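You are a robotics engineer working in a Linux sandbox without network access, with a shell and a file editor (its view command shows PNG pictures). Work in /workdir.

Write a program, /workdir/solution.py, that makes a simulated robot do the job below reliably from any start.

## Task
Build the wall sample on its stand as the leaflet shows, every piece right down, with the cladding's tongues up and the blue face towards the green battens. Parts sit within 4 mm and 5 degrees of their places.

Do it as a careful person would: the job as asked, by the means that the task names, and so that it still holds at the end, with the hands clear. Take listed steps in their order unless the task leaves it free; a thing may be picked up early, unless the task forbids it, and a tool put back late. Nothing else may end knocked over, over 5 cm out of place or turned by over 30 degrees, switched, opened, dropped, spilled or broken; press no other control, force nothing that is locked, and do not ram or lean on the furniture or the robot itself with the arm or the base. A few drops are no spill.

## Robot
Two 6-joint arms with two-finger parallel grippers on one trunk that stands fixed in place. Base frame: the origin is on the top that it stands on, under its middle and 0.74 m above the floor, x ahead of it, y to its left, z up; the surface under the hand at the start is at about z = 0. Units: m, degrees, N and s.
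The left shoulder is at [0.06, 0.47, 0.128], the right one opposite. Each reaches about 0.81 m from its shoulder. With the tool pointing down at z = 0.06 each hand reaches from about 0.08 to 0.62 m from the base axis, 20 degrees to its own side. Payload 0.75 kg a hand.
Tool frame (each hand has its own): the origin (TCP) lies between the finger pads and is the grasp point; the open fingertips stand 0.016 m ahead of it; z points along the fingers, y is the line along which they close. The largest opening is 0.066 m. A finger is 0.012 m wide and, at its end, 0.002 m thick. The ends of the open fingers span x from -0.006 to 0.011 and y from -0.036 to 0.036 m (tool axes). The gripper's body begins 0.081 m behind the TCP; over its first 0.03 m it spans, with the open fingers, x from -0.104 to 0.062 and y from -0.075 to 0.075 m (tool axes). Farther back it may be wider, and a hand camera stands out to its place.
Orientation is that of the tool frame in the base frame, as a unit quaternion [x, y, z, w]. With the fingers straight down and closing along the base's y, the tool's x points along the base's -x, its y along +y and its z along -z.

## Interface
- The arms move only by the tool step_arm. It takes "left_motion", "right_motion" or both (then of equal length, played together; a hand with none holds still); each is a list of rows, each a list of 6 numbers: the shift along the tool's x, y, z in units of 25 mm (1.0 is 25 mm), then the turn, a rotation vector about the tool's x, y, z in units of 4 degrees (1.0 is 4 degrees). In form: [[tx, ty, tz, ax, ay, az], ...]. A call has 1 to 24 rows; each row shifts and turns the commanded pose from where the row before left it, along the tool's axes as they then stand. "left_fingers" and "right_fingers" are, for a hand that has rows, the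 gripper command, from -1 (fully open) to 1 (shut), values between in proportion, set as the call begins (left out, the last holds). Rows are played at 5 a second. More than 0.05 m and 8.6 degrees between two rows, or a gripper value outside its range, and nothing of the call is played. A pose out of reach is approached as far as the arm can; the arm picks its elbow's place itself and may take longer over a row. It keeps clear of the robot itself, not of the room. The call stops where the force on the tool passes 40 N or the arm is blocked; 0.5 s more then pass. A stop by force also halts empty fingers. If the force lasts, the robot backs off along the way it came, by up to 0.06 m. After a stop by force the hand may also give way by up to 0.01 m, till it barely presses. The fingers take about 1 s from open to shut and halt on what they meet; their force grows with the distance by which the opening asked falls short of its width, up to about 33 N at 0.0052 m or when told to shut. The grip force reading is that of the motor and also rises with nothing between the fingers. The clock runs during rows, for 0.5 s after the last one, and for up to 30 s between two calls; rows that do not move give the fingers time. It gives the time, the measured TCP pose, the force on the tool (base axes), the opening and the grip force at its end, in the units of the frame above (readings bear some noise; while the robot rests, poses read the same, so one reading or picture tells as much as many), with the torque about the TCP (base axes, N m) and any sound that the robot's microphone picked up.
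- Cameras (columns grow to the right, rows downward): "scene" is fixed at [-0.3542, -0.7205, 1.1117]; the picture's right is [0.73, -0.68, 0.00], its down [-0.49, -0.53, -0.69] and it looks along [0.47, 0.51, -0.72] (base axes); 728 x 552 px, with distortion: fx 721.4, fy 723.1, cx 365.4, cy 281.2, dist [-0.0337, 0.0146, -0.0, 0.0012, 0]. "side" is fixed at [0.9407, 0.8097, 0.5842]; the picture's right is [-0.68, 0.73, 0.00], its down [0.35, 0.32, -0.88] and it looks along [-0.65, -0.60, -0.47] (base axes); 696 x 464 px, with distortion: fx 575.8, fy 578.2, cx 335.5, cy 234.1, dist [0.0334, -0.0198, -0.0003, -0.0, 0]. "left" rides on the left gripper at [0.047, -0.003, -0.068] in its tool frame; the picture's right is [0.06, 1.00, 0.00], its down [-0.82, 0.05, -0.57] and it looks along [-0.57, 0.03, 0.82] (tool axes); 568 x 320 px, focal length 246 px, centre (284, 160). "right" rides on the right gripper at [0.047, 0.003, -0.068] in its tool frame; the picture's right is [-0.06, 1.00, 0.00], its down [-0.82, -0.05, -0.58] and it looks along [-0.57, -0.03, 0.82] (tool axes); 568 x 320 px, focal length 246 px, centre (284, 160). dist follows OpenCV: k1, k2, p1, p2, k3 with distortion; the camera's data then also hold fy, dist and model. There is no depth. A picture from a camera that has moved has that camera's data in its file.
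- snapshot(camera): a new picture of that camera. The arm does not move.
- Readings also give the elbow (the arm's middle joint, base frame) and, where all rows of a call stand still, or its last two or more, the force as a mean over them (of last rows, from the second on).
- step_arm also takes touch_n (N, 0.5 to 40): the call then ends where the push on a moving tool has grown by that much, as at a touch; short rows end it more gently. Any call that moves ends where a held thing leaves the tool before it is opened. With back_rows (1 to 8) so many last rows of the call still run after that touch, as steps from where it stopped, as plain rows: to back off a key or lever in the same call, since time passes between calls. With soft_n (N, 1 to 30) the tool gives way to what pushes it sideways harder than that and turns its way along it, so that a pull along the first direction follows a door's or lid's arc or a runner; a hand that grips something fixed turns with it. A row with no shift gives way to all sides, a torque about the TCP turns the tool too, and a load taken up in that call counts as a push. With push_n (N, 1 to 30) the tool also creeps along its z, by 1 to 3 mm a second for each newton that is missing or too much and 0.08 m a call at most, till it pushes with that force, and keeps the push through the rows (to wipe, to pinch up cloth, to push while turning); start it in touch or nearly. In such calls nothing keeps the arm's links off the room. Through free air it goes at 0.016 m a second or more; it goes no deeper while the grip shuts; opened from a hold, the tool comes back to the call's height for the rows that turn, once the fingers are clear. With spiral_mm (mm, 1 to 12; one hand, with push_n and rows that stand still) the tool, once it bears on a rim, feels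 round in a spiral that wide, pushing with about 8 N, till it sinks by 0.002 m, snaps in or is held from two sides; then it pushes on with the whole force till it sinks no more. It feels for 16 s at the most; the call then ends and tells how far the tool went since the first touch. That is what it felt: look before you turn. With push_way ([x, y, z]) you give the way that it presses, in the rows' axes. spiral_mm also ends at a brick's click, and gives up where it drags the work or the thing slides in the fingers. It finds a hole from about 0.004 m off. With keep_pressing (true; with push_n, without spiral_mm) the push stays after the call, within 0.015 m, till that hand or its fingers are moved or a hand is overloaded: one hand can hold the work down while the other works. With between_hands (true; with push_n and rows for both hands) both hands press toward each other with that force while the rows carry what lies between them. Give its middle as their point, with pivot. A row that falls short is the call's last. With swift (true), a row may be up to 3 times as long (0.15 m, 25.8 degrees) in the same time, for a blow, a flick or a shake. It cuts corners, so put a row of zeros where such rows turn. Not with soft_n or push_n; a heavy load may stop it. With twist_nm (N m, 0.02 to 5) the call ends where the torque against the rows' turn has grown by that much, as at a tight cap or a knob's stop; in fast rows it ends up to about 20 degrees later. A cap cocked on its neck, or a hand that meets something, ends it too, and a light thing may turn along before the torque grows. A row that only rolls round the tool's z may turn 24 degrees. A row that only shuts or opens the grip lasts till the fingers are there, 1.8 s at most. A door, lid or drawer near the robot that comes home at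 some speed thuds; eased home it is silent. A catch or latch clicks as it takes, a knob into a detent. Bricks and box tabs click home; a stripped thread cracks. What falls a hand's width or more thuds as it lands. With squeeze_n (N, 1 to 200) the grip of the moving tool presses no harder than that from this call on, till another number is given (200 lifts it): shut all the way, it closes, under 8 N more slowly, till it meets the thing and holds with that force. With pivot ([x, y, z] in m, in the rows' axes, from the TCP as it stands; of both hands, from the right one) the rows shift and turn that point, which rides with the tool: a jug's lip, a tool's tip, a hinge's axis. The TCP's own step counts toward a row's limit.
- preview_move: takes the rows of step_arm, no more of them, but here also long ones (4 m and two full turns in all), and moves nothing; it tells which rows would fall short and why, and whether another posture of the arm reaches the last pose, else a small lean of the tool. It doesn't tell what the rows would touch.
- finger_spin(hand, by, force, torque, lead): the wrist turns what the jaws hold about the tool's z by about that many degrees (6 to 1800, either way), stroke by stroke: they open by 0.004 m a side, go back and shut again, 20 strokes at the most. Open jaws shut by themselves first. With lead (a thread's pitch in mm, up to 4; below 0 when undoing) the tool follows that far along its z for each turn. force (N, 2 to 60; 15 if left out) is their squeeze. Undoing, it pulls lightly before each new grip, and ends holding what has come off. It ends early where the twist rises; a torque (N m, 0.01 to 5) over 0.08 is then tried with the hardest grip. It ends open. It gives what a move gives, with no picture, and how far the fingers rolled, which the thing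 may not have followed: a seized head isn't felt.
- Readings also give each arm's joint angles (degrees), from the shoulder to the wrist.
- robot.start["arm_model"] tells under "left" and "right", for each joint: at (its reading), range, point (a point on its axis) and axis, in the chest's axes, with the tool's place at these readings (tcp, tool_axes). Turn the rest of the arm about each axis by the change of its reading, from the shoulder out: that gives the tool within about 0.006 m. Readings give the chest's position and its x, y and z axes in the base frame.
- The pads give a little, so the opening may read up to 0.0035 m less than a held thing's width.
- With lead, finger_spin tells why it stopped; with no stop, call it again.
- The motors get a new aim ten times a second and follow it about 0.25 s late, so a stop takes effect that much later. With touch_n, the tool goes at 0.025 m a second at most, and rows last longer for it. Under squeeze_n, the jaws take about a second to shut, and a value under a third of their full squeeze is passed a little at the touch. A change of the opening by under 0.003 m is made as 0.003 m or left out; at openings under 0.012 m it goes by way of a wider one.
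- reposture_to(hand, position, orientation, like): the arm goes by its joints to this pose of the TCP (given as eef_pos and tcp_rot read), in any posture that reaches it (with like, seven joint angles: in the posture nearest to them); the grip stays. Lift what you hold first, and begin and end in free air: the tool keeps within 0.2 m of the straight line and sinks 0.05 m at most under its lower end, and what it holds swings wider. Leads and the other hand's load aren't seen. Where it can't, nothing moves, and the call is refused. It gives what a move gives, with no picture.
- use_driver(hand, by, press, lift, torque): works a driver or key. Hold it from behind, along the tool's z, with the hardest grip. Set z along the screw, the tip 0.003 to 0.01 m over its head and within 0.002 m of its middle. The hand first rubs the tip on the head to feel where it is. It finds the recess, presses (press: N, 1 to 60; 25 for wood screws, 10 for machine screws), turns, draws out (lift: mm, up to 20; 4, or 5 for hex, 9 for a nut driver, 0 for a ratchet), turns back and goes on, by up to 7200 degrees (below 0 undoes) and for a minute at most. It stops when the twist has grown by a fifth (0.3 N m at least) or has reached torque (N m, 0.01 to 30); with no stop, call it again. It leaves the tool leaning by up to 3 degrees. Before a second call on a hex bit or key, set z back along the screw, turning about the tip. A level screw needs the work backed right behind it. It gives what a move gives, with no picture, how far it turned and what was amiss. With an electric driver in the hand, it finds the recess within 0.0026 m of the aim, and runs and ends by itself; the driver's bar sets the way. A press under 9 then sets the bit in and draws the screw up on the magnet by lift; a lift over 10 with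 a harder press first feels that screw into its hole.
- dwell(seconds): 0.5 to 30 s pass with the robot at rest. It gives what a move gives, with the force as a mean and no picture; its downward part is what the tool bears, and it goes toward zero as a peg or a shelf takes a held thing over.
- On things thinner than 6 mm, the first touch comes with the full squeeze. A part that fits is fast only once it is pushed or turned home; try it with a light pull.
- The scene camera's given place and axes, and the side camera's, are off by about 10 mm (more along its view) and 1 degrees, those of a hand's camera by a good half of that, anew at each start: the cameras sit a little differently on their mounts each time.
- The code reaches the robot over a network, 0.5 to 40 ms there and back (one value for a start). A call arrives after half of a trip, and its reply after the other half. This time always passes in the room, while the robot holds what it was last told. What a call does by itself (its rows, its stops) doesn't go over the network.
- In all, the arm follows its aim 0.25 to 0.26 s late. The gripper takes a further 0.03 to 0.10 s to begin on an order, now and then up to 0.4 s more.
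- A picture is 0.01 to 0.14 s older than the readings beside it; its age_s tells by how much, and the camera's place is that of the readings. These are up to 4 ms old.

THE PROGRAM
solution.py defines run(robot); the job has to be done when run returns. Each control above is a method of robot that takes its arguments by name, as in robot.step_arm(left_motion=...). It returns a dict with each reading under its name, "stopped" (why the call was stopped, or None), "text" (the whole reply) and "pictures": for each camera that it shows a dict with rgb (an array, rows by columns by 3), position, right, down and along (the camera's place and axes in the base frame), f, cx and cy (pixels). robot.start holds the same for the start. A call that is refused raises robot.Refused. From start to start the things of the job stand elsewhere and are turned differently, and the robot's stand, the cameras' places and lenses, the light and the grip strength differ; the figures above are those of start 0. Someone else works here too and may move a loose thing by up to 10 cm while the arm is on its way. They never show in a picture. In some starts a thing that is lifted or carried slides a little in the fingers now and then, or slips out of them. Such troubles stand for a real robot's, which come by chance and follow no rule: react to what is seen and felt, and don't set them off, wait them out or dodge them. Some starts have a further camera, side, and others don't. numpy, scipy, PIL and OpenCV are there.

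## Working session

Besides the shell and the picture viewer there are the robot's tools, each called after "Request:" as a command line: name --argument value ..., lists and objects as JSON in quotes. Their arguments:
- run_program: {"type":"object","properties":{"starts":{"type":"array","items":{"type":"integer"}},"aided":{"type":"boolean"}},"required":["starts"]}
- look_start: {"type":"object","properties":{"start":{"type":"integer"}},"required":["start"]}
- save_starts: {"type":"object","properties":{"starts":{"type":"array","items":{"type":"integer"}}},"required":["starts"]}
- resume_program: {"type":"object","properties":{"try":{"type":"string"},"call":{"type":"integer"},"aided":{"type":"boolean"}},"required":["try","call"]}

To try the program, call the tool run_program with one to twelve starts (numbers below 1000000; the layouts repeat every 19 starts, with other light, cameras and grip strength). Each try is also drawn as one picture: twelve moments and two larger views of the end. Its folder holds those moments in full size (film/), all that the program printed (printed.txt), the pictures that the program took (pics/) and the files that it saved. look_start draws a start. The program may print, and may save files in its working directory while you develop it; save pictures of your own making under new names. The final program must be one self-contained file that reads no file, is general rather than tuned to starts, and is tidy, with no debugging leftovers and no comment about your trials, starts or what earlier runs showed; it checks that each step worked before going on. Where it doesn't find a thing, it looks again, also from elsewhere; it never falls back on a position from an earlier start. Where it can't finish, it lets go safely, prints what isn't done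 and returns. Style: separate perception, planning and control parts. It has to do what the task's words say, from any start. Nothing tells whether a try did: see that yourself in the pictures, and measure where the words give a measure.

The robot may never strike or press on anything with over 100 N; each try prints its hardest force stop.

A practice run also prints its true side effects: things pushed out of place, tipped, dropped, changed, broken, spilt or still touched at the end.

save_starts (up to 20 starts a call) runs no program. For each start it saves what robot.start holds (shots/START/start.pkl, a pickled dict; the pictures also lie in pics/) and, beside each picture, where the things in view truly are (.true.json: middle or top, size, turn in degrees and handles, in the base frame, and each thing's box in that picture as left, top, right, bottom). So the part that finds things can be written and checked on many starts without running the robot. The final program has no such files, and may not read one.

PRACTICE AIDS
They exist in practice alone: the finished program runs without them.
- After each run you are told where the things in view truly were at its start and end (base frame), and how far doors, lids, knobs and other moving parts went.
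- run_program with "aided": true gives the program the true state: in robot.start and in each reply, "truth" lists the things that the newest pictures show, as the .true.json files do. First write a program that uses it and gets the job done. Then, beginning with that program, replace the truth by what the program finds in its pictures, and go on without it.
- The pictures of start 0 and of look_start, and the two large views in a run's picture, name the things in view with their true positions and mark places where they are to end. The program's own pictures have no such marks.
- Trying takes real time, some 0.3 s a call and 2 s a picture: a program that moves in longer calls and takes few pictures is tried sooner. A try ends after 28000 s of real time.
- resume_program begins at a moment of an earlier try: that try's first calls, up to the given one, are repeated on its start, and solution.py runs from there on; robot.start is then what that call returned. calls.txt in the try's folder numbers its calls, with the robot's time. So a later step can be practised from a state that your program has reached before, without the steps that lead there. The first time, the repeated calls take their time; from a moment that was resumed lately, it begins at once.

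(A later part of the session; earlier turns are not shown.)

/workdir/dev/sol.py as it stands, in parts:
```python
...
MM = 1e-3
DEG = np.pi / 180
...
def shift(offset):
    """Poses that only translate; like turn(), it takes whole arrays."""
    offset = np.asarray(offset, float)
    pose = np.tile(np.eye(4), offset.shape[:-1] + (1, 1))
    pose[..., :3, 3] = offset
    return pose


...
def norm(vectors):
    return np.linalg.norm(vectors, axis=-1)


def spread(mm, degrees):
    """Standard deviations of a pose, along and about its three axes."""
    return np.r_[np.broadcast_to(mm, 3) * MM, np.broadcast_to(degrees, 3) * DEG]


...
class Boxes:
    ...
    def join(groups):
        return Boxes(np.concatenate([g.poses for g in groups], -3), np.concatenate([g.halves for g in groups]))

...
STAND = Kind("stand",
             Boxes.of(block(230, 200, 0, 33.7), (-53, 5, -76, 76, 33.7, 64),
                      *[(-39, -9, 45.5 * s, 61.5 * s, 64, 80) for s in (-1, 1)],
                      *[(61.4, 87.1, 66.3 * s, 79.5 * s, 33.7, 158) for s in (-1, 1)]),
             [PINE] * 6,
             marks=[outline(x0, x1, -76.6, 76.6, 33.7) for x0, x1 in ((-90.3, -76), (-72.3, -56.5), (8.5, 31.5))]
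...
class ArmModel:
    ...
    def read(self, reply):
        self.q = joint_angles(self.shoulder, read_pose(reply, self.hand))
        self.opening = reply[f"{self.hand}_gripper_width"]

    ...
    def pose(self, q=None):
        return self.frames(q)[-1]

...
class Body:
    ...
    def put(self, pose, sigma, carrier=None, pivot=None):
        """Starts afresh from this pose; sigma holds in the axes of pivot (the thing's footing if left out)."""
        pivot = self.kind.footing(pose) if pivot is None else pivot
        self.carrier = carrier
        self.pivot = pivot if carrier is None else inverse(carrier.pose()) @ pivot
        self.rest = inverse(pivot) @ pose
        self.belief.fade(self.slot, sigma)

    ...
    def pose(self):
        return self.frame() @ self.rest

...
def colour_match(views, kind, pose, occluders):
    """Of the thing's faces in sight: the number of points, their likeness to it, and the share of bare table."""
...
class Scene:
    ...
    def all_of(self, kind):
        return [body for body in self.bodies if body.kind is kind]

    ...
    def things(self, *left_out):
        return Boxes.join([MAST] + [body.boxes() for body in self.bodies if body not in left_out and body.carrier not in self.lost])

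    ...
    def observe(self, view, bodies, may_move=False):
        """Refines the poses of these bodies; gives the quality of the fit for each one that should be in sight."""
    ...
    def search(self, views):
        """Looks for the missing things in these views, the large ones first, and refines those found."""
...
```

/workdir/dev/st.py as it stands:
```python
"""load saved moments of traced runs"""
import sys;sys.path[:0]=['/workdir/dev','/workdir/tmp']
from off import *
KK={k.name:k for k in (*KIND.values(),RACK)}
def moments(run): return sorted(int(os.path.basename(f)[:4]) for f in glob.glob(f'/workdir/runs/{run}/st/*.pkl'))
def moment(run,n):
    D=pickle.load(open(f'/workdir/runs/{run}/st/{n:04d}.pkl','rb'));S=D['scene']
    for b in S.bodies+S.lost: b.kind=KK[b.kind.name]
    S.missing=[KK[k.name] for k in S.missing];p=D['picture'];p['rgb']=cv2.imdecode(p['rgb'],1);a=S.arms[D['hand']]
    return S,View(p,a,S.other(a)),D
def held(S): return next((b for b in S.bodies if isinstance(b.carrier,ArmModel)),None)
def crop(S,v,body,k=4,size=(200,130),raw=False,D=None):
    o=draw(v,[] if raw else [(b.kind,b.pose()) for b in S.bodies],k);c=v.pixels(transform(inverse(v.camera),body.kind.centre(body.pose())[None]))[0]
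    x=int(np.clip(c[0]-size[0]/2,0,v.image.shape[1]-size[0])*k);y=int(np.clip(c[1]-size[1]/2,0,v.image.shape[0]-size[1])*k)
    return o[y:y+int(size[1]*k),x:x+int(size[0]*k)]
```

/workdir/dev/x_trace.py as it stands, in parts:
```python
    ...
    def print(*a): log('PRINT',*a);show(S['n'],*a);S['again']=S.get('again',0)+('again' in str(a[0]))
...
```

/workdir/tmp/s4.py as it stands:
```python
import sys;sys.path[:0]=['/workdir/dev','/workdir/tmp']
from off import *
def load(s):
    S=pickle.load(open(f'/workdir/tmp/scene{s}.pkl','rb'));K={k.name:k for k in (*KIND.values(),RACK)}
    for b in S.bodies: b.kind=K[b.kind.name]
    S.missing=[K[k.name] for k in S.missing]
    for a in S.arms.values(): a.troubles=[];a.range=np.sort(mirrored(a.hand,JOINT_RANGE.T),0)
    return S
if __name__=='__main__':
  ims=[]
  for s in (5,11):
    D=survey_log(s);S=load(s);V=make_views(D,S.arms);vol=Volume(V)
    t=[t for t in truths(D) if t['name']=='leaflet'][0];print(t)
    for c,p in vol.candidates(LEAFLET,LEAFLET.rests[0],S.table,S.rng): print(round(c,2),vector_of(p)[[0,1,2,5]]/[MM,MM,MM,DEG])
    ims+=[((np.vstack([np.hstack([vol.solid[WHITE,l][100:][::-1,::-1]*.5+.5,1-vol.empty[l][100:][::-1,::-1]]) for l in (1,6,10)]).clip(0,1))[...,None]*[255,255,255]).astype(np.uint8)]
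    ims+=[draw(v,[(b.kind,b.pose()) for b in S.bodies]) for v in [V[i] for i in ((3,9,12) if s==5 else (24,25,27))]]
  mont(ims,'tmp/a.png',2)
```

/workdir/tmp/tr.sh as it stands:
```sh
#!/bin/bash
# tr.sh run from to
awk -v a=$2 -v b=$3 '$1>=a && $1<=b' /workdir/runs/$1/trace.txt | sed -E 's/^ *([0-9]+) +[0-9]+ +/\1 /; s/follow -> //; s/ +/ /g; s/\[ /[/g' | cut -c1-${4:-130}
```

```bash
cd /workdir && tmp/tr.sh 022_start57 108 124 150 | grep -v "see . \(stand\|cladd\|stud\|batten\|top\|insul\)"; echo; tmp/tr.sh 022_start74 112 123 190| grep -v "see . \(stand\|cladd\|stud\|batten\|top\|insul\)"; cat tmp/tru.py; python3 tmp/tru.py 022_start57 strand 0 | head -8;python3 tmp/tru.py 022_start74 strand 0 | head -8
```

```text
108 see r plaste n30 q 0.66/0.67 d [0. 0.2 -0. 0. -0. 0. ] err[0.2 0.6 1.4] yaw-0.1 tilt 0.2/0
108 let_go 
109 fingers -> 19.5 reads 20.0 force 0.0
109 back_off 
110 lT n1 e[-0. -0.3 1.7] dq[0 -3 1 0 -2 0] F[1 -1 -5]
111 l n4 e[-0. -0.2 2.6] dq[-1 -2 -2 1 0 -2] F[0 0 -6]
111 seat plasterboard
113 find_released 
113 see l plaste n46 q 0.81 d [0. 0.1 0.2 -0. 0. -0. ] err[0.6 0.6 1.1] yaw-0.1 tilt 0.3/0
113 see r plaste n45 q 0.65 d [-0. -0. -0.2 0. -0.1 0. ] err[0.5 0.5 1. ] yaw-0.1 tilt 0.3/0
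113 find_released -> merit 0.64 off [-0.6 -0.3 1. 0.1 0.3 -0. ] err[0.5 0.5 1. ] yaw-0.1 tilt 0.3/0
113 seat -> True
113 next_move -> strand board left w15 lean10 cost1 at[279. 410.9 156.6] grasp[0. 0. 150.] 
113 take 
114 r n1 e[-3.4 -6.5 -5.2] dq[-64 -5 14 30 -6 -51] F[5 0 5] q[-26 -35 96 3 114 -5]
115 fingers -> 31.0 reads 30.8 force 0.1
116 l n1 e[0.3 0.2 -0.2] dq[4 -4 4 -7 -7 1] F[6 -7 4] q[-45 0 83 6 99 -83]
117 l n1 e[-0.8 -0.2 1.2] dq[2 -2 -1 -4 2 1] F[6 -4 3] q[-21 -19 113 5 93 -22]
118 see l rack n16 q 0.52/0.54 d [-1.1 -0.5 0.9 -0.1 0.2 0. ] 
118 see l strand n59 q 0.33/0.37 d [1. 0.5 0.9 0.1 -0.2 0. ] err[-3.3 11.2 0.2] yaw-0.2 tilt 7.5/0
119 l n2 e[0.3 0.4 0.3] dq[1 0 0 1 0 4] F[0 -2 4]
120 see l strand n67 q 0.35/0.41 d [0. -0. -0. -0. -0. -0.] err[-3.3 11.2 0.2] yaw-0.2 tilt 7.5/0
121 lT n1 e[1. 0.5 -0.5] dq[2 2 0 0 -2 3] F[1 -1 5]
122 lT n1 e[1.2 0.1 9.6] dq[0 -7 -13 2 13 3] F[-1 -4 27]
123 lT n1 e[1.4 0.3 13.4] dq[-1 -11 -17 3 17 1] F[-2 -2 37]
123 descend -> JAM
123 take raised Setback('the fingers met something')
123 PRINT Trying the strand board again: the fingers met something.
123 recover 
123 lose strand board
123 back_off 
124 lT n1 e[-0.6 0.7 -0.4] dq[1 -1 1 0 0 0] F[1 2 -5]

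112 r n1 e[-1.3 -6.4 -5.6] dq[-57 2 11 27 -3 -41] F[3 -2 5] q[-26 -35 96 3 115 -4]
113 fingers -> 31.0 reads 31.0 force 0.1
114 l n1 e[-0.5 0.7 1. ] dq[2 -4 3 -3 -3 1] F[9 -7 4] q[-35 -4 92 8 89 -3]
115 l n1 e[-0.1 -0.3 0.7] dq[0 -3 1 -1 -2 2] F[6 -3 4] q[-23 -25 119 7 85 -26]
116 see l rack n16 q 0.68/0.68 d [0.5 1. -0.2 0.1 -0.1 0. ] 
116 see l strand n46 q 0.35/0.37 d [0.5 1. -0.2 0.1 -0.1 -0. ] err[3.6 9.6 -0.5] yaw-0.1 tilt 7.6/0
117 l n2 e[-0.4 1. 0.5] dq[2 -2 1 0 0 -4] F[0 1 3]
118 see l strand n48 q 0.41/0.43 d [2.2 -0. -0.5 -0. 1.3 -0. ] err[2.1 6. -0.5] yaw-0.1 tilt 6.4/0
119 l n1 e[-0.2 -0.9 -0.7] dq[-3 2 0 1 1 -4] F[6 -4 4]
120 lT n1 e[0.1 0.2 2.3] dq[3 -2 -3 -3 3 3] F[0 -4 11]
121 lT n1 e[0.8 0.8 12.5] dq[0 -11 -15 2 15 -1] F[-5 -2 32]
122 STOPPED stopped in row 5 (left hand): the force on the tool passed its limit at 41 N (the readings are from after the stop); the commanded pose is now the measured one [([0.2832, 0.4164,
122 follow raised Setback('the left arm stopped: stopped in row 5 (left hand): the force on the tool passed its limit at 41 N (the readings are from after the stop); the commanded pose is no
122 descend raised Setback('the left arm stopped: stopped in row 5 (left hand): the force on the tool passed its limit at 41 N (the readings are from after the stop); the commanded pose is n
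122 take raised Setback('the left arm stopped: stopped in row 5 (left hand): the force on the tool passed its limit at 41 N (the readings are from after the stop); the commanded pose is now 
122 PRINT Trying the strand board again: the left arm stopped: stopped in row 5 (left hand): the force on the tool passed its limit at 41 N (the readings are from after the stop); the comman
122 recover 
122 lose strand board
122 back_off 
123 lT n1 e[-0.3 -1.3 -1.2] dq[-4 1 1 1 -1 -1] F[-1 2 -5]
import sys;sys.path[:0]=['/workdir/dev']
from st import *
np.set_printoptions(suppress=True,precision=1,linewidth=200)
run=sys.argv[1];name=sys.argv[2];last=None;st=None
for m in moments(run):
    if m<int(sys.argv[3]): continue
    T=pickle.load(open(f'/workdir/runs/{run}/st/{m:04d}.pkl','rb'))['truth']
    st=next((t for t in T if t['name']=='sample stand'),st)
    for t in T:
        if name in t['name'] and st:
            p=(np.array(t['centre'])-[*st['centre'][:2],0])@turn(Z,st['yaw']*DEG)[:3,:3]/MM;k=(*p.round(1),(t['yaw']-st['yaw']+90)%180-90,t['tilt'])
            if k!=last and abs(p[0])<100 and abs(p[1])<100: print(m,*k,end=' | ');last=k
162 -37.0 -1.9 175.0 0.0 2 | 165 -36.1 -0.8 174.0 0.0 2 | 172 -65.2 -1.8 149.0 0.0 1 | 176 -65.4 0.2 150.0 0.0 0 | 180 -64.4 0.3 132.0 0.0 3 | 182 -63.7 3.4 123.0 0.0 5 | 187 -64.7 3.3 123.0 0.0 5 | 191 -64.7 3.3 112.0 0.0 5 | 194 -65.1 7.2 110.0 0.0 6 | 197 -65.5 1.2 102.0 0.0 2 | 200 -64.3 -0.7 91.0 0.0 0 | 203 -65.3 -0.8 91.0 0.0 0 | 401 -65.4 0.2 91.0 0.0 0 | 410 -65.3 -0.8 91.0 0.0 0 | 160 -37.7 0.8 177.0 0.0 1 | 164 -36.8 0.4 175.0 0.0 1 | 171 -65.4 -0.5 153.0 0.0 0 | 172 -65.0 0.4 153.0 0.0 0 | 175 -63.7 1.0 150.0 0.0 0 | 176 -63.7 1.0 149.0 0.0 0 | 179 -63.3 1.9 131.0 0.0 4 | 181 -63.8 3.2 122.0 0.0 5 | 184 -64.7 3.6 122.0 0.0 5 | 188 -64.4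 4.5 113.0 0.0 5 | 191 -65.6 9.4 110.0 0.0 7 | 194 -65.1 2.7 103.0 0.0 2 | 197 -65.0 0.4 91.0 0.0 0 | 200 -65.0 0.4 91.0 0.0 1 | 204 -64.1 0.0 91.0 0.0 0 | 
```

```bash
cd /workdir && cat > tmp/q3.py <<'E'
import sys;sys.path[:0]=['/workdir/dev']
from st import *
np.set_printoptions(suppress=True,precision=1,linewidth=200)
for run in sys.argv[1:]:
    last=None;print(run,end=' ')
    for m in moments(run):
        if m>125: break
        D=pickle.load(open(f'/workdir/runs/{run}/st/{m:04d}.pkl','rb'));T=[t for t in D['truth'] if 'strand' in t['name']]
        B=[b for b in D['scene'].bodies if b.kind.name=='strand board']
        k=(T[0]['centre'],T[0]['tilt']) if T else None,round(np.arccos(abs(B[0].pose()[2,2]))/DEG) if B else None
        if T and k!=last: print(m,*k,end=' | ');last=k
    print()
E
python3 tmp/q3.py 022_start57 022_start74; grep -h "strand\|plasterboard\|fibre" runs/02[02]*/trace.txt | grep -c see; grep -A8 " take $" runs/02[02]*/trace.txt | grep "see . \(strand\|plaste\|fibre\)" | awk '{print $(NF)}' | sort | uniq -c | sort -rn | head -0
```

```text
022_start57 6 ([0.285, 0.42, 0.085], 8) None | 68 ([0.285, 0.42, 0.085], 8) 8 | 75 ([0.285, 0.426, 0.085], 3) 8 | 79 ([0.285, 0.431, 0.085], 0) 8 | 
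022_start74 6 ([0.285, 0.42, 0.085], 8) None | 68 ([0.285, 0.42, 0.085], 8) 8 | 75 ([0.285, 0.425, 0.085], 5) 8 | 79 ([0.285, 0.431, 0.085], 0) 8 | 125 ([0.286, 0.431, 0.085], 0) None | 
1283
```

```bash
cd /workdir && cat > tmp/q4.py <<'E'
import sys,re,glob
import numpy as np
R=[]
for f in sorted(glob.glob('runs/02[02]*/trace.txt')+glob.glob('runs/019*/trace.txt')):
    L=open(f).read().split('\n');name=None;on=False
    for l in L:
        w=l.split()
        if len(w)<3: continue
        if w[2]=='next_move' and len(w)>5: name=(w[4]+' '+w[5])[:5]
        if w[2]=='take' and len(w)==3: on=True;Q=[];n0=w[0]
        if on and w[2]=='see' and ' '.join(w[4:6])[:5]==name:
            m=re.search(r'n(\d+) q (\S+)',l);e=re.search(r'err\[(.*?)\]',l)
            Q.append((int(m.group(1)),max(map(float,m.group(2).split('/'))),round(float(np.linalg.norm(np.array(e.group(1).split(),float))),1) if e else -1))
        if on and (w[2]=='grip' or w[2]=='take' and len(w)>3): on=False;R.append((f.split('/')[1],n0,name,w[2]=='grip',Q))
print(len(R))
for r in R:
    Q=r[4]
    if not r[3] or len(Q)<2 or Q[-2][1]<0.47 or Q[-2][2]>4: print(*r)
E
python3 tmp/q4.py
```

```text
491
019_start19 125 stran False [(61, 0.59, 7.7)]
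019_start19 220 cladd True [(162, 0.48, 2.8), (115, 0.63, 6.5), (178, 0.46, 2.7), (174, 0.59, 2.7)]
019_start19 326 cladd False [(184, 0.42, 7.2)]
019_start19 358 cladd True [(285, 0.6, 9.8), (283, 0.57, 9.9), (239, 0.68, 9.9)]
019_start19 441 batte True [(43, 0.79, 3.9), (54, 0.76, 4.2), (77, 0.8, 4.3)]
019_start19 638 insul True [(108, 0.58, 6.8), (127, 0.59, 7.0), (101, 0.65, 7.0)]
019_start19 941 stud  True [(19, 0.52, 2.6), (60, 0.45, 2.4), (95, 0.49, 2.2)]
019_start20 582 batte True [(40, 0.64, 5.3), (46, 0.77, 5.3), (63, 0.84, 5.2)]
019_start20 681 batte True [(34, 0.68, 8.2), (46, 0.73, 8.1), (55, 0.82, 8.0)]
019_start20 1060 stud  True [(19, 0.7, 6.0), (45, 0.73, 5.9), (93, 0.71, 5.9)]
019_start36 119 stran False [(46, 0.48, 7.9)]
019_start36 366 cladd True [(263, 0.39, 1.2), (251, 0.45, 1.5), (254, 0.55, 1.5)]
019_start36 828 stud  True [(50, 0.48, 4.6), (77, 0.61, 4.2), (92, 0.63, 4.6)]
019_start36 962 top p False [(60, 0.86, 29.2)]
019_start42 196 cladd True [(79, 0.52, 1.3), (134, 0.36, 1.2), (20, 0.55, 0.7), (155, 0.43, 1.8), (170, 0.58, 1.4)]
019_start42 331 cladd True [(236, 0.41, 1.1), (226, 0.45, 1.0), (251, 0.56, 1.2)]
019_start42 702 stud  True [(65, 0.5, 3.2), (66, 0.44, 2.9), (79, 0.67, 2.8)]
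020_start46 90 plast True [(33, 0.89, 4.4), (38, 0.87, 4.3), (40, 0.64, 4.3)]
020_start46 265 cladd True [(131, 0.67, 5.8), (170, 0.64, 5.8), (187, 0.57, 5.9)]
020_start46 357 cladd True [(229, 0.57, 4.9), (253, 0.54, 4.8), (266, 0.59, 4.9)]
020_start46 955 top p False []
020_start46 998 top p False []
020_start46 1041 top p True [(59, 0.81, 3.6)]
020_start48 372 cladd True [(209, 0.57, 4.4), (213, 0.53, 4.4), (211, 0.55, 4.6)]
020_start49 538 batte True [(27, 0.34, 99.1), (26, 0.39, 99.1), (36, 0.37, 99.1)]
020_start50 333 cladd True [(240, 0.52, 4.2), (260, 0.56, 4.3), (252, 0.6, 4.4)]
020_start50 445 batte True [(43, 0.56, 4.0), (55, 0.57, 4.2), (64, 0.62, 4.2)]
020_start50 806 top p True [(89, 0.77, 4.8), (99, 0.75, 5.0), (85, 0.71, 5.1)]
020_start51 451 batte True [(36, 0.69, 4.4), (53, 0.74, 4.2), (73, 0.79, 4.1)]
020_start51 477 batte True [(36, 0.67, 4.0), (43, 0.62, 4.2), (49, 0.69, 4.2)]
020_start53 281 cladd True [(215, 0.44, 1.6), (218, 0.46, 1.6), (218, 0.54, 1.9)]
020_start54 194 cladd True [(81, 0.58, 2.2), (148, 0.42, 2.2), (114, 0.61, 1.3), (181, 0.43, 2.2), (172, 0.6, 2.6)]
020_start56 635 fibre False [(94, 0.78, 1.7)]
022_start57 113 stran False [(59, 0.37, 11.7), (67, 0.41, 11.7)]
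022_start57 208 cladd True [(161, 0.4, 2.2), (78, 0.55, 3.0), (182, 0.42, 2.1), (202, 0.59, 2.5)]
022_start57 274 cladd True [(154, 0.47, 2.7), (182, 0.45, 2.5), (201, 0.54, 2.7)]
022_start57 328 cladd True [(135, 0.46, 4.2), (164, 0.47, 4.4), (170, 0.58, 4.9)]
022_start57 361 cladd True [(174, 0.45, 3.4), (190, 0.46, 3.1), (206, 0.58, 2.4)]
022_start57 653 insul True [(50, 0.58, 5.7), (106, 0.53, 5.9), (77, 0.63, 5.9)]
022_start58 481 batte True [(65, 0.57, 4.8), (77, 0.54, 4.9), (106, 0.65, 5.3)]
022_start58 509 batte True [(40, 0.7, 4.5), (83, 0.59, 5.0), (71, 0.54, 5.1)]
022_start58 592 batte True [(58, 0.72, 4.4), (65, 0.75, 4.2), (73, 0.8, 4.3)]
022_start60 947 top p False [(94, 0.48, 38.3)]
022_start65 221 cladd True [(177, 0.42, 1.2), (202, 0.43, 1.0), (167, 0.57, 0.8)]
022_start65 644 fibre False [(75, 0.81, 2.0)]
022_start65 962 top p False [(119, 0.79, 2.4)]
022_start65 997 top p False [(118, 0.79, 2.8)]
022_start65 1032 top p False [(117, 0.79, 3.0)]
022_start65 1068 top p False [(119, 0.77, 3.2)]
022_start65 1103 top p False [(119, 0.79, 3.2)]
022_start65 1137 top p False [(119, 0.79, 3.3)]
022_start65 1169 top p False [(118, 0.79, 3.4)]
022_start65 1203 top p False [(118, 0.78, 3.3)]
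022_start65 1238 top p False [(116, 0.79, 3.3)]
022_start66 329 cladd True [(216, 0.61, 10.7), (234, 0.57, 10.7), (244, 0.56, 10.5)]
022_start68 465 batte True [(52, 0.4, 1.5), (63, 0.45, 1.4), (77, 0.51, 1.4)]
022_start70 838 stud  True [(77, 0.74, 4.2), (79, 0.76, 4.1), (98, 0.73, 4.5)]
022_start73 445 cladd True [(198, 0.47, 0.9), (212, 0.45, 1.0), (230, 0.54, 1.5)]
022_start73 903 stud  False [(98, 0.41, 431.8)]
022_start74 111 stran False [(46, 0.37, 10.3), (48, 0.43, 6.4)]
022_start74 891 top p True [(79, 0.85, 4.4), (89, 0.8, 4.5), (87, 0.74, 4.5)]
```

```bash
cd /workdir && cat > tmp/q5.py <<'E'
import sys;sys.path[:0]=['/workdir/dev']
from st import *
for run in sys.argv[2:]:
    last=None;print(run,end=' ')
    for m in moments(run):
        D=pickle.load(open(f'/workdir/runs/{run}/st/{m:04d}.pkl','rb'));T=[t for t in D['truth'] if sys.argv[1] in t['name']]
        if not T: continue
        k=np.array([*T[0]['centre'][:2],T[0]['yaw']/1000])
        if last is None or np.abs(k-last).max()>.0025: print(m,(k*1000).round(),end=' | ');last=k
    print()
E
python3 tmp/q5.py "sample stand" $(cd runs; ls -d 022*)
```

```text
022_start57 6 [201.  95. 174.] | 
022_start58 5 [194. -71.  86.] | 
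022_start60 5 [242.  25. -93.] | 
022_start61 5 [ 233.  -78. -105.] | 
022_start65 5 [320.  17.  82.] | 
022_start66 5 [253.  17. -81.] | 
022_start68 5 [ 195.  -86. -100.] | 
022_start70 5 [314. -78. -90.] | 
022_start71 5 [189.  74.  -4.] | 1152 [184.  69.  -6.] | 
022_start73 5 [196. -22. -76.] | 
022_start74 6 [ 328.  149. -157.] | 
022_start75 5 [214. -58.  -7.] | 
```

```bash
cd /workdir && ls runs/022_start58 | head -20; ls shots | tr '\n' ' '; python3 - <<'E'
import json,glob
for s in (1,20,58):
    for f in glob.glob(f'/workdir/shots/{s}/**/*scene.true.json',recursive=True):
        T=json.load(open(f));T=T if isinstance(T,list) else T.get('things',T)
        print(s,[ (t['centre'],t['yaw']) for t in T if 'sample stand' in t['name']])
E
cd /workdir; python3 tmp/q5.py "sample stand" 019_start20
```

```text
calls.txt
ctl.pkl
film
film.png
pics
printed.txt
solution.py
st
trace.txt
0 1 10 11 12 13 14 15 16 17 18 2 3 4 5 6 8 9 1 [([0.208, -0.045, 0.079], 87.0)]
019_start20 5 [208. -45.  87.] | 
```

```bash
cd /workdir && tmp/tr.sh 022_start58 0 6 150; cat runs/022_start58/printed.txt | tail -12 | cut -c1-300; ls runs/022_start58/film
```

```text
1 l n1 e[0.1 0.1 0.8] dq[-1 -1 0 3 -1 -2] F[6 -11 7] q[-56 30 22 0 116 -56]
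2 r n1 e[-0.6 0.4 0.5] dq[1 -1 1 1 -1 1] F[4 4 4] q[40 -11 80 0 98 39]
2 tour 
3 r n1 e[-2.7 -1.8 -1.1] dq[-21 -2 3 10 2 -14] F[4 0 5] q[-22 -35 95 1 115 -1]
4 l n1 e[0.2 5.2 -5.3] dq[13 7 9 -12 4 9] F[8 6 6] q[33 1 67 -42 120 -98]
1066 The wall sample is built.
calls 1069 real 3211 cpu 195 t 1585.1 rss 337
00_0s.png
01_45s.png
02_99s.png
03_184s.png
04_260s.png
05_364s.png
06_568s.png
07_783s.png
08_965s.png
09_1130s.png
10_1392s.png
11_1585s.png
```

View /workdir/runs/022_start58/film.png

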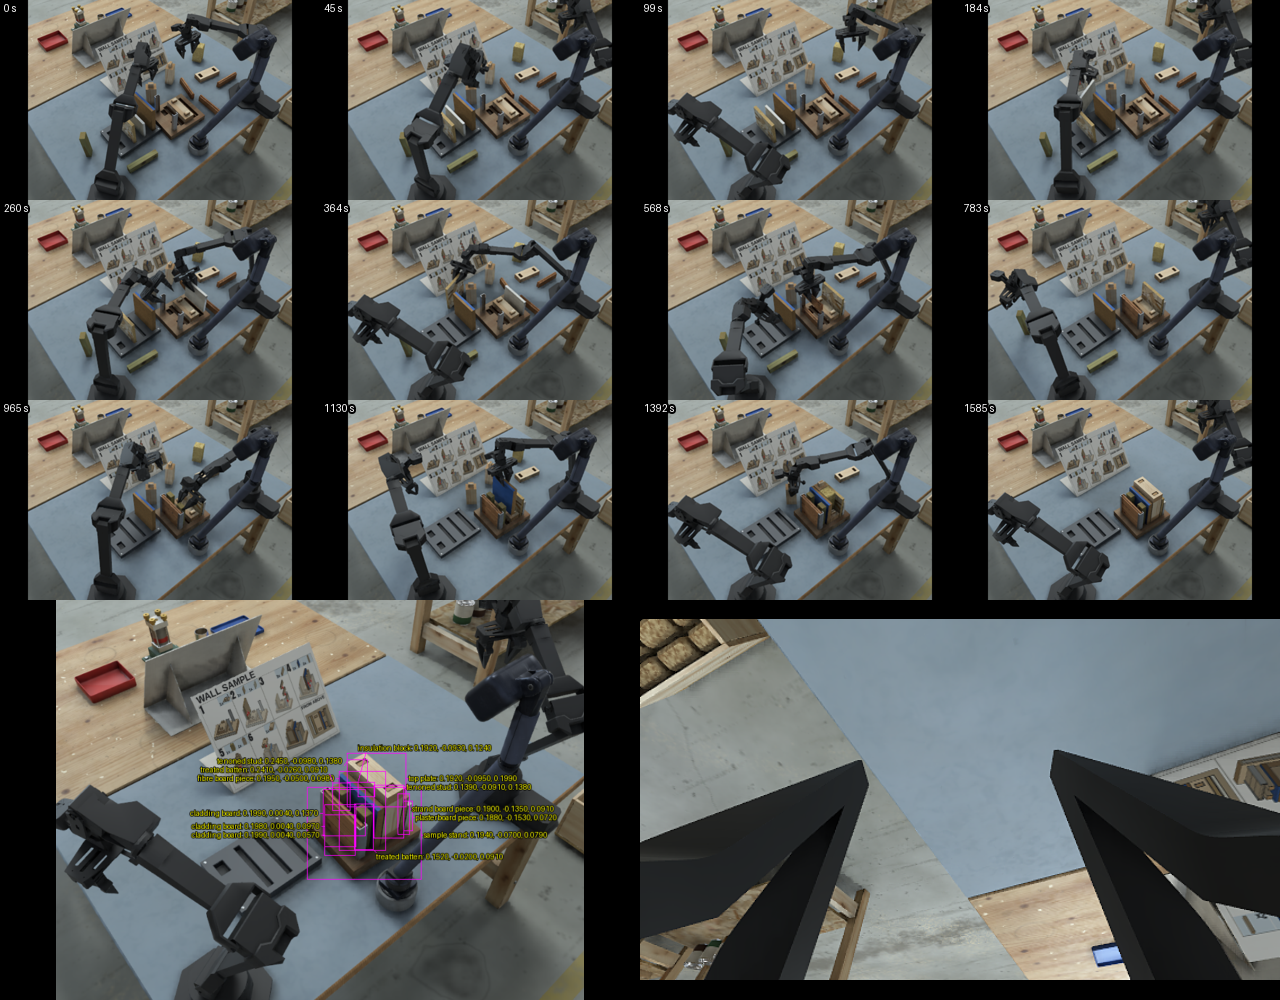

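```bash
cd /workdir && cat > tmp/q6.py <<'E'
import sys;sys.path[:0]=['/workdir/dev']
from st import *
import re
np.set_printoptions(suppress=True,precision=0,linewidth=200)
for run in sys.argv[1:]:
    L=open(f'runs/{run}/trace.txt').read()
    for m in re.finditer(r'^ *(\d+) .*PRINT Trying the (.*) again: it is not where',L,re.M):
        n=int(m.group(1));name={'stud':'tenoned','top plate':'top plate'}.get(m.group(2),m.group(2)[:6]);seen=[];print(run,n,name,end=': ')
        for k in moments(run):
            if k>n+25: break
            T=pickle.load(open(f'/workdir/runs/{run}/st/{k:04d}.pkl','rb'))['truth']
            for t in T:
                if name in t['name']:
                    c=np.array(t['centre'])
                    s=next((s for s in seen if norm(s[0]-c)<.004),None)
                    if s: s[2]=k
                    else: seen.append([c,k,k,t['yaw'],t['tilt']])
        print(*[f'{s[0]*1000} y{s[3]:.0f} t{s[4]} {s[1]}-{s[2]} |' for s in seen if s[2]-s[1]>8 or s[1]>n-10][:7])
E
python3 tmp/q6.py 019_start19 019_start36 020_start56 022_start60 022_start65 022_start73; cat dev/mock.py
```

```text
019_start19 131 strand: [285. 420.  85.] y-90 t8 6-70 | [285. 431.  85.] y-90 t0 79-154 |
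019_start19 333 claddi: [ 219. -143.   23.] y-2 t0 6-283 | [438. 110.  23.] y78 t0 6-232 | [431. -17.  23.] y-79 t0 6-358 | [128. 105. 205.] y-6 t0 242-295 | [128. 101. 192.] y-6 t5 249-307 | [127. 101. 179.] y-6 t6 253-313 | [127. 104. 174.] y-5 t1 258-315 |
019_start36 125 strand: [285. 420.  85.] y-90 t8 6-70 | [285. 432.  85.] y-90 t1 76-149 |
019_start36 968 top plate: [ 192. -293.   15.] y135 t0 6-946 | [358. -98.  15.] y20 t0 962-962 | [ 398. -102.   15.] y21 t0 968-968 | [ 442. -107.   15.] y19 t0 970-991 |
020_start56 641 fibre : [285. 110.  92.] y-90 t0 5-665 |
022_start60 955 top plate: [ 269. -328.   15.] y31 t0 5-947 | [ 230. -290.   15.] y31 t0 955-955 | [ 205. -266.   15.] y31 t0 957-978 |
022_start65 650 fibre : [285. 210.  92.] y-90 t0 5-673 |
022_start73 910 tenoned: [ 105. -272.   74.] y51 t0 5-841 | [473. -72.  74.] y9 t0 5-933 | [139. -10. 139.] y-76 t1 895-933 |
"""Runs the job on a perfect kinematic robot with perfect perception: tests planning only."""
import sys;sys.path[:0]=['/workdir/dev','/workdir/tmp']
from s4 import *
import traceback
class Mock:
    Refused=RuntimeError
    def __init__(s,start):
        s.start=start;s.pose={h:read_pose(start,h) for h in HANDS};s.open={h:.066 for h in HANDS};s.calls=0;s.pics=0;s.rows=0;s.width=0;s.worst=[]
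    def step_arm(s,**k):
        s.calls+=1
        for h in HANDS:
            if f'{h}_motion' in k:
                for r in k[f'{h}_motion']: s.pose[h]=s.pose[h]@pose_of(np.array(r)*Drive.ROW_UNITS);s.rows+=1
            if f'{h}_fingers' in k: s.open[h]=max(.033*(1-k[f'{h}_fingers']),s.width)
        r=dict(stopped=None,text='')
        for h in HANDS: r.update({f'{h}_eef_pos':s.pose[h][:3,3],f'{h}_tcp_rot':Rotation.from_matrix(s.pose[h][:3,:3]).as_quat(),f'{h}_gripper_width':s.open[h]})
        return r
def work(s,verbose=False):
    D=survey_log(s);R=Mock(D['start']);S=load(s);S.lost=[];S.rng=np.random.default_rng(int(os.environ.get('SEED',0)));out=[f'{s}:'];t0=time.time()
    sol.Scene=lambda start:S
    sol.print=lambda *a:out.append('<<'+' '.join(map(str,a))+'>>')
    Drive.PLAY=Drive.PLAY_BY_REACH=np.zeros(6)
    Drive.press=lambda d,tool,f:d.glide(tool)
    J=Job(R);K=J.skills
    for a in K.arms:
        a.q=mirrored(a.hand,PARKED);R.pose[a.hand]=link_frames(a.shoulder,a.q)[-1];K.drives[a].aim=R.pose[a.hand]
    def picture(arm):
        R.pics+=1;v=View(D['start']['pictures'][arm.hand],arm,S.other(arm));return imagined(v,arm.q)
    K.picture=picture;S.observe=lambda *a,**k:{};S.reconsider=S.find_held=lambda *a:None;J.survey=lambda:None;S.search=lambda v:[S.add(b.kind,b.pose(),FLAT) for b in list(S.lost)]
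    K.tour=lambda stops:[picture(K.arms[0])]
    def fr(views,body,pose): body.put(pose,FLAT,body.carrier);return 1
    S.find_released=fr
    g=K.grip
    def grip(m):
        R.width=m.width;g(m);R.width=0
        out.append(f"{m.body.kind.name[:2]}.{m.arm.hand[0].upper()}{m.width/MM:.0f}@{np.arccos(-m.tool()[2,2])/DEG:.0f}={m.cost:.0f}"+(f"~{(m.skew/DEG).round()}" if m.skew.any() else ""))
    K.grip=grip
    po=K.post_observer
    def post(body,way):
        po(body,way);o=S.other(body.carrier);st=S.all_of(STAND)[0]
        out.append('[%.1f%s%.0f]'%(expected_error(picture(o),body,st.pose()@way.stops[-1],st,S.things(body,st))/MM,'-|+'[1+int(np.sign(way.stops[-1][2,1]))],way.end[2,3]/MM))
    K.post_observer=post
    r0=sol.route
    def route(arm,a,b,carried,obs,*x):
        t=time.time();p=r0(arm,a,b,carried,obs,*x)
        if p is None or time.time()-t>3:
            pickle.dump((arm,a,b,carried,obs),open(f'/workdir/tmp/route_{s}_{R.calls}.pkl','wb'));out.append(f'(route {R.calls} {time.time()-t:.0f}s)')
        if p is None and os.environ.get('STOP'): raise Unfinished('route')
        if p is not None:
            P=np.array([a,*p]);g=clearance(arm,np.concatenate([np.linspace(u,v,40) for u,v in zip(P,P[1:])]),carried,obs)
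            if g.min()<.012: out.append(f'(gap {g[0]/MM:.0f}/{g.min()/MM:.0f}/{g[-1]/MM:.0f})')
        return p
    sol.route=route
    try: J.build();J.stand_clear()
    except Exception as e: out.append('FAIL '+(repr(e) if isinstance(e,Unfinished) else traceback.format_exc()))
    sol.route=r0
    return ' '.join(out)+f' calls {R.calls} rows {R.rows} pics {R.pics} {time.time()-t0:.0f}s'
if __name__=='__main__':
    from multiprocessing import Pool
    for o in Pool(2,maxtasksperchild=1).imap(work,list(map(int,sys.argv[1:])) or STARTS,1): print(o,flush=True)
```

```bash
cd /workdir && cat > tmp/q7.py <<'E'
import re,glob,numpy as np
R=[]
for f in sorted(glob.glob('runs/02[02]*/trace.txt')+glob.glob('runs/019*/trace.txt')):
    for l in open(f):
        m=re.search(r'^ *(\d+).*see . stand +n(\d+) q (\S+)',l)
        if m: R.append((f.split('/')[1],int(m.group(1)),int(m.group(2)),max(map(float,m.group(3).split('/')))))
n=np.array([r[2] for r in R]);q=np.array([r[3] for r in R]);c=np.array([r[1] for r in R])
for lo,hi in ((15,30),(30,60),(60,100),(100,150),(150,999)):
    for early in (1,0):
        s=(n>=lo)&(n<hi)&((c<250)==early);print(lo,hi,'early' if early else 'late ',s.sum(),np.percentile(q[s],[0,.2,1,5,50]).round(2))
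print([r for r in R if r[2]>=60 and r[3]<.45][:40])
E
python3 tmp/q7.py
cat > tmp/q8.py <<'E'
import sys;sys.path[:0]=['/workdir/dev']
from st import *
import re,copy as cp
np.set_printoptions(suppress=True,precision=2,linewidth=200)
rng=np.random.default_rng(0);R=[]
for run in ('022_start57','022_start60','022_start66','022_start70','022_start74','022_start75'):
    L=open(f'runs/{run}/trace.txt').read()
    ns=[int(m.group(1)) for m in re.finditer(r'^ *(\d+).*see . stand +n1\d\d ',L,re.M)]
    for n in (ns[0],ns[len(ns)//3],ns[-10]):
        out=[]
        for d in (10,15,20,30,45,70,100):
          for k in range(2):
            S,v,D=moment(run,n);st=S.all_of(STAND)[0];P=st.pose();a=rng.uniform(0,7)
            st.put(shift([d*MM*np.cos(a),d*MM*np.sin(a),0])@P,spread([.5,.5,.2],[.1,.1,.2]))
            q=S.observe(v,[st],True).get(st,-1);cnt,_,bare=colour_match([v],STAND,st.pose(),S.things(st))
            e=norm((st.pose()-P)[:2,3])/MM;out.append(f'{q:.2f}'+('*' if e<3 else f'/{bare:.1f}'))
        print(run[-2:],n,*out)
E
python3 tmp/q8.py
```

```text
15 30 early 42 [0.02 0.06 0.21 0.51 0.7 ]
15 30 late  327 [0.18 0.3  0.38 0.48 0.74]
30 60 early 85 [0.45 0.45 0.46 0.54 0.69]
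30 60 late  519 [0.42 0.43 0.46 0.54 0.71]
60 100 early 153 [0.43 0.44 0.47 0.55 0.68]
60 100 late  889 [0.43 0.46 0.5  0.56 0.68]
100 150 early 246 [0.5  0.5  0.52 0.57 0.67]
100 150 late  1780 [0.47 0.48 0.51 0.57 0.67]
150 999 early 718 [0.49 0.51 0.51 0.55 0.66]
150 999 late  1300 [0.47 0.48 0.52 0.56 0.66]
[('019_start33', 297, 88, 0.43), ('020_start40', 209, 72, 0.43)]
57 87 0.61* 0.61* 0.61* 0.61* 0.61* 0.61* 0.14/0.1 0.15/0.2 0.09/0.2 0.17/0.2 0.10/0.1 0.14/0.2 0.09/0.1 0.09/0.2
57 274 0.59* 0.56* 0.47* 0.58* 0.57* 0.57* 0.15/0.1 0.11/0.2 0.16/0.1 0.10/0.2 0.06/0.3 0.12/0.1 0.07/0.3 0.08/0.2
57 722 0.59* 0.56* 0.58* 0.52* 0.54* 0.55* 0.10/0.1 0.16/0.2 0.13/0.1 0.16/0.0 0.12/0.0 0.15/0.1 0.06/0.1 0.12/0.1
60 145 0.60* 0.60* 0.60* 0.60* 0.59* 0.59* 0.12/0.1 0.12/0.1 0.10/0.1 0.12/0.1 0.10/0.1 0.11/0.1 0.09/0.1 0.15/0.1
60 341 0.68* 0.76* 0.65* 0.72* 0.66* 0.64* 0.43/0.2 0.23/0.0 0.20/0.2 0.17/0.3 0.19/0.2 0.08/0.5 0.22/0.0 0.15/0.4
60 939 0.69* 0.71* 0.67* 0.69* 0.67* 0.29/0.0 0.17/0.1 0.46/0.0 0.16/0.4 0.18/0.0 0.14/0.2 0.22/0.0 0.20/0.0 0.06/0.5
66 85 0.74* 0.74* 0.74* 0.74* 0.74* 0.74* 0.34/0.2 0.19/0.2 0.26/0.2 0.13/0.2 0.16/0.2 0.16/0.2 0.13/0.3 0.18/0.3
66 429 0.63* 0.62* 0.60* 0.60* 0.58* 0.62* 0.20/0.0 0.15/0.1 0.13/0.1 0.19/0.2 0.06/0.2 0.09/0.2 0.11/0.2 0.12/0.1
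66 802 0.64* 0.62* 0.68* 0.59* 0.62* 0.61* 0.10/0.2 0.19/0.1 0.17/0.0 0.15/0.1 0.08/0.4 0.10/0.2 0.14/0.0 0.17/0.0
70 113 0.77* 0.74* 0.74* 0.74* 0.77* 0.77* 0.41/0.1 0.16/0.1 0.15/0.1 0.17/0.2 0.12/0.3 0.20/0.2 0.14/0.2 0.10/0.2
70 432 0.68* 0.68* 0.74* 0.65* 0.68* 0.68* 0.17/0.0 0.44/0.0 0.16/0.2 0.14/0.1 0.30/0.0 0.21/0.2 0.11/0.2 0.07/0.2
70 887 0.65* 0.72* 0.69* 0.68* 0.70* 0.71* 0.44/0.0 0.44/0.0 0.23/0.0 0.14/0.3 0.14/0.5 0.27/0.0 0.11/0.1 0.14/0.7
74 79 0.74* 0.74* 0.74* 0.74* 0.74* 0.58/0.0 0.27/0.1 0.54/0.1 0.22/0.3 0.22/0.0 0.24/0.1 0.16/0.2 0.24/0.3 0.19/0.0
74 375 0.71* 0.73* 0.73* 0.71* 0.69* 0.72* 0.22/0.1 0.15/0.1 0.25/0.0 0.17/0.1 0.11/0.2 0.22/0.0 0.24/0.0 0.16/0.2
74 865 0.54* 0.58* 0.57* 0.47* 0.48* 0.12/0.0 0.12/0.0 0.16/0.1 0.09/0.1 0.05/0.0 0.09/0.1 0.09/0.1 0.09/0.2 0.14/0.0
75 369 0.61* 0.57* 0.59* 0.59* 0.54* 0.54* 0.23/0.2 0.19/0.2 0.07/0.3 0.25/0.1 0.14/0.2 0.09/0.5 0.15/0.3 0.14/0.3
75 523 0.57* 0.59* 0.54* 0.60* 0.57* 0.50* 0.15/0.0 0.26/0.0 0.21/0.1 0.18/0.1 0.25/0.1 0.21/0.0 0.08/0.0 0.11/0.2
75 919 0.68* 0.67* 0.68* 0.69* 0.63* 0.68* 0.11/0.1 0.21/0.0 0.16/0.1 0.43/0.1 0.19/0.2 0.12/0.2 0.18/0.1 0.12/0.3
```

```bash
cd /workdir && cat src/40_search.py; cat dev/off.py | head -40
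```

```text
# ---- Colours and the search for things -----------------------------------------------

# Warmth, greenness and brightness of each colour against the table's (logarithms): means, then spreads.
PALETTE = np.array([[0.00, 0.000, -0.05, 0.06, 0.03, 0.35], [0.08, -0.01, -0.80, 0.12, 0.04, 0.45],
                    [0.25, 0.005, -0.05, 0.11, 0.04, 0.90], [0.48, 0.020, -0.10, 0.20, 0.05, 0.90],
                    [0.80, 0.000, -0.50, 0.24, 0.05, 0.90], [0.66, 0.135, -0.25, 0.18, 0.05, 0.90],
                    [0.54, 0.145, -0.50, 0.22, 0.07, 0.90], [0.80, 0.060, -0.70, 0.18, 0.05, 1.00],
                    [-0.84, -0.01, -0.65, 0.40, 0.10, 1.00]], np.float32)
CORNER, CELL, GRID = np.array([-0.1, -0.74]), 0.004, (215, 370)
LAYERS = np.array([6, 16, 28, 42, 60, 85, 108, 132, 150, 168, 195, 235]) * MM


def shades(rgb):
    red, green, blue = np.moveaxis(np.log(rgb + 0.02), -1, 0)
    return np.stack([red - blue, green - (red + blue) / 2, (red + green + blue) / 3], -1)


def table_shade(views):
    """The commonest shade in the places where these views should show the table."""
    points = np.mgrid[0:0.5:0.02, -0.6:0.6:0.02, 0:1].reshape(3, -1).T
    samples = np.concatenate([view.shades_at(points, MAST)[0] for view in views])
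    centre = np.median(samples[samples[:, 0] < np.median(samples[:, 0])], 0)
    for _ in range(5):
        centre = np.median(samples[(np.abs(samples - centre) < [0.08, 0.04, 0.5]).all(1)], 0)
    return centre


def likeness(shade, colour):
    """From 0 to 1: how much shades, taken against the table's, look like a colour."""
    return np.exp(-0.5 * sum(np.square((shade[..., i] - PALETTE[colour, i]) / PALETTE[colour, 3 + i]) for i in range(3)))


def colour_match(views, kind, pose, occluders):
    """Of the thing's faces in sight: the number of points, their likeness to it, and the share of bare table."""
    points, colours = transform(pose, kind.skin), kind.skin_colours
    solid = Boxes.join([occluders, kind.boxes.at(pose)])
    sampled = [view.shades_at(points, solid) for view in views]
    shade = np.concatenate([shade - view.arm.table_shade for view, (shade, _) in zip(views, sampled)])
    colours = np.concatenate([colours[seen] for _, seen in sampled])
    alike, count = likeness(shade, colours), max(len(shade), 1)
    return len(shade), alike.sum() / count, np.maximum(likeness(shade, TABLE) - alike, 0).sum() / count


class Volume:
    """For cells in layers over the table: how the pixels that they fall on look, as a mean over views."""

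    def __init__(self, views):
        total = np.zeros((len(LAYERS), *GRID, len(PALETTE) + 1), np.float32)
        rows, columns = np.ogrid[:GRID[0], :GRID[1]]
        for view in views:
            shade = shades(cv2.blur(view.image, (2, 2))) - view.arm.table_shade
            sheet = np.dstack([likeness(shade, colour) for colour in range(len(PALETTE))] + [np.ones(shade.shape[:2], np.float32)])
            sheet[~view.clear_of_robot()] = 0
            for layer, height in enumerate(LAYERS):
                plane = inverse(view.camera)[:3] @ [[0, CELL, CORNER[0]], [CELL, 0, CORNER[1]], [0, 0, height], [0, 0, 1]]
                warped = cv2.warpPerspective(sheet, view.lens @ plane, GRID[::-1], flags=cv2.INTER_NEAREST | cv2.WARP_INVERSE_MAP)
                warped[plane[2, 0] * columns + plane[2, 1] * rows + plane[2, 2] < 0.03] = 0
                total[layer] += warped
        mean = np.moveaxis(total[..., :-1] / (total[..., -1:] + 0.5), -1, 0)
        self.empty = np.minimum(mean[TABLE] / 0.6, 1)
        self.solid = np.ascontiguousarray(mean - 2 * mean[TABLE])

    def table_top(self):
        """The outline of the cells that show bare table."""
        bare = cv2.erode((self.empty[0] > 0.9).astype(np.uint8), np.ones((5, 5), np.uint8))
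        count, labels, sizes, _ = cv2.connectedComponentsWithStats(bare)
        cells = np.argwhere(bare & (sizes[labels, cv2.CC_STAT_AREA] > 300))
        return cv2.convexHull((CORNER + cells * CELL).astype(np.float32))

    def take(self, boxes):
        """Marks the cells inside these boxes as explained."""
        corners = (boxes.corners().reshape(-1, 3)[:, :2] - CORNER) / CELL
        low, high = np.clip([corners.min(0), corners.max(0) + 1], 0, GRID).astype(int)
        layers, rows, columns = np.mgrid[:len(LAYERS), low[0]:high[0], low[1]:high[1]].reshape(3, -1)
        inside = boxes.distance(np.c_[CORNER + np.c_[rows, columns] * CELL, LAYERS[layers]]) < 0
        self.solid[:, layers[inside], rows[inside], columns[inside]] = -0.5

    def candidates(self, kind, rest, area, rng):
        """Peaks (score, pose) within an outline for a thing lying this way: its colours inside, table around it."""
        boxes = kind.solid.at(rest)
        reach = int(norm(boxes.corners()[..., :2]).max() / CELL) + 6
        layers, count = (len(LAYERS), 80) if kind.grips else (3, 160)  # large things show best near the table
        cells = np.mgrid[:layers, -reach:reach + 1, -reach:reach + 1].reshape(3, -1)
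        points = np.c_[cells[1] * CELL, cells[2] * CELL, LAYERS[cells[0]]]
        distances = np.array([boxes[[i]].distance(points) for i in range(len(boxes.halves))])
        colours, distance = kind.colours.take(distances.argmin(0), mode="clip"), distances.min(0)
        inside = rng.permutation(np.flatnonzero(distance < -0.001))[:count]
        around = rng.permutation(np.flatnonzero((distance > 0.004) & (distance < 0.016)))[:count]
        pad = ((0, 0), (reach, reach), (reach, reach))
        solid, empty = {c: np.pad(self.solid[c], pad) for c in kind.colours}, np.pad(self.empty, pad)
        terms = ([(solid[colours[i]][cells[0, i]], 1 / len(inside)) for i in inside]
                 + [(empty[cells[0, i]], 0.6 / len(around)) for i in around])

        yaws = np.arange(0, np.pi if kind.same(HALF_TURN @ rest, rest) else 2 * np.pi, 7.5 * DEG)
        scores = np.zeros((len(yaws), *GRID), np.float32)
        for score, yaw in zip(scores, yaws):
            offsets = np.rint(transform(turn(Z, yaw), points[np.r_[inside, around]])[:, :2] / CELL).astype(int) + reach
            for (layer, weight), (row, column) in zip(terms, np.clip(offsets, 0, 2 * reach)):
                cv2.scaleAdd(layer[row:row + GRID[0], column:column + GRID[1]], weight, score, score)

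        allowed = np.zeros(GRID, np.uint8)
        cv2.fillConvexPoly(allowed, ((area[:, 0] - CORNER) / CELL)[:, ::-1].astype(np.int32), 1)
        best = scores.max(0)
        spots = np.argwhere((best == maximum_filter(best, 13)) & (best * allowed > 0.2))
        found = []
        for spot in spots[np.argsort(-best[tuple(spots.T)])[:4]]:
            low = np.maximum(spot - 6, 0)
            near = scores[:, low[0]:spot[0] + 7, low[1]:spot[1] + 7]
            by_yaw = near.max((1, 2))
            while by_yaw.max() > best[tuple(spot)] - 0.12:
                yaw = by_yaw.argmax()
                cell = low + np.unravel_index(near[yaw].argmax(), near.shape[1:])
                found.append((by_yaw[yaw], shift([*CORNER + cell * CELL, 0]) @ turn(Z, yaws[yaw]) @ rest))
                by_yaw[np.arange(yaw - 2, yaw + 3) % len(yaws)] = -1
        return found


"""offline helpers"""
import sys,glob,pickle,time,os;sys.path[:0]=['/workdir/dev','/workdir/tmp']
os.environ.setdefault('OMP_NUM_THREADS','1');os.environ.setdefault('OPENBLAS_NUM_THREADS','1')
os.system('cd /workdir; cat src/*.py > dev/sol.py')
from sol import *
import sol
from mont import mont
np.set_printoptions(suppress=True,precision=2,linewidth=220)
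KIND={'sample stand':STAND,'plasterboard piece':PLASTER,'strand board piece':STRAND,'fibre board piece':FIBRE,'treated batten':BATTEN,'tenoned stud':STUD,'insulation block':INSULATION,'top plate':PLATE,'cladding board':CLADDING,'leaflet':LEAFLET}
STARTS=[s for s in range(19) if s!=7]
def survey_log(s): return pickle.load(open(glob.glob(f'/workdir/runs/01[012]_start{s}/log.pkl')[0],'rb'))
def truths(D):
    T={}
    for r in [D['start']]+[l[2] for l in D['log']]:
        for t in r.get('truth',[]): T[(t['name'],tuple(t['centre']))]=t
    return [t for t in T.values() if t['name'] in KIND]
def true_pose(t):
    k=KIND[t['name']];c=np.array(t['centre']);R=turn(Z,t['yaw']*DEG)
    if t['tilt']==0: return shift([c[0],c[1],t['foot_top_z'][0]])@R
    if k is STRAND: return shift(c)@R@turn(Y,t['tilt']*DEG)@shift(-k.middle)
    return None
def make_views(D,arms):
    V=[]
    for name,k,r in D['log']:
        if name=='snapshot':
            h=k['camera'];V.append(View(r['pictures'][h],arms[h],arms[HANDS[h=='left']]))
        else:
            for a in arms.values(): a.read(r)
    return V
def draw(view,items,k=1.0,gamma=.75):
    """items: (kind,pose)"""
    o=cv2.resize((255*view.image[...,::-1].clip(0,1)**gamma*(.6+.4*view.usable[...,None])).astype(np.uint8),None,fx=k,fy=k,interpolation=cv2.INTER_CUBIC)
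    for i,(kind,pose) in enumerate(items):
        S=edge_samples(view,kind,pose,Boxes.join([MAST]+[a.boxes.at(b) for j,(a,b) in enumerate(items) if j!=i]))
        if not len(S.weight): continue
        m=nearest_peaks(*edge_peaks(view.image,S,4),np.zeros(len(S.weight)),1.)[1]
        for u,h,w in zip(S.pixels,S.along,m):
            cv2.line(o,tuple((((u-h*.6)+.5)*k*16-8).astype(int)),tuple((((u+h*.6)+.5)*k*16-8).astype(int)),(0,255,0) if w>.25 else (0,0,255),1,cv2.LINE_AA,4)
    return o
```

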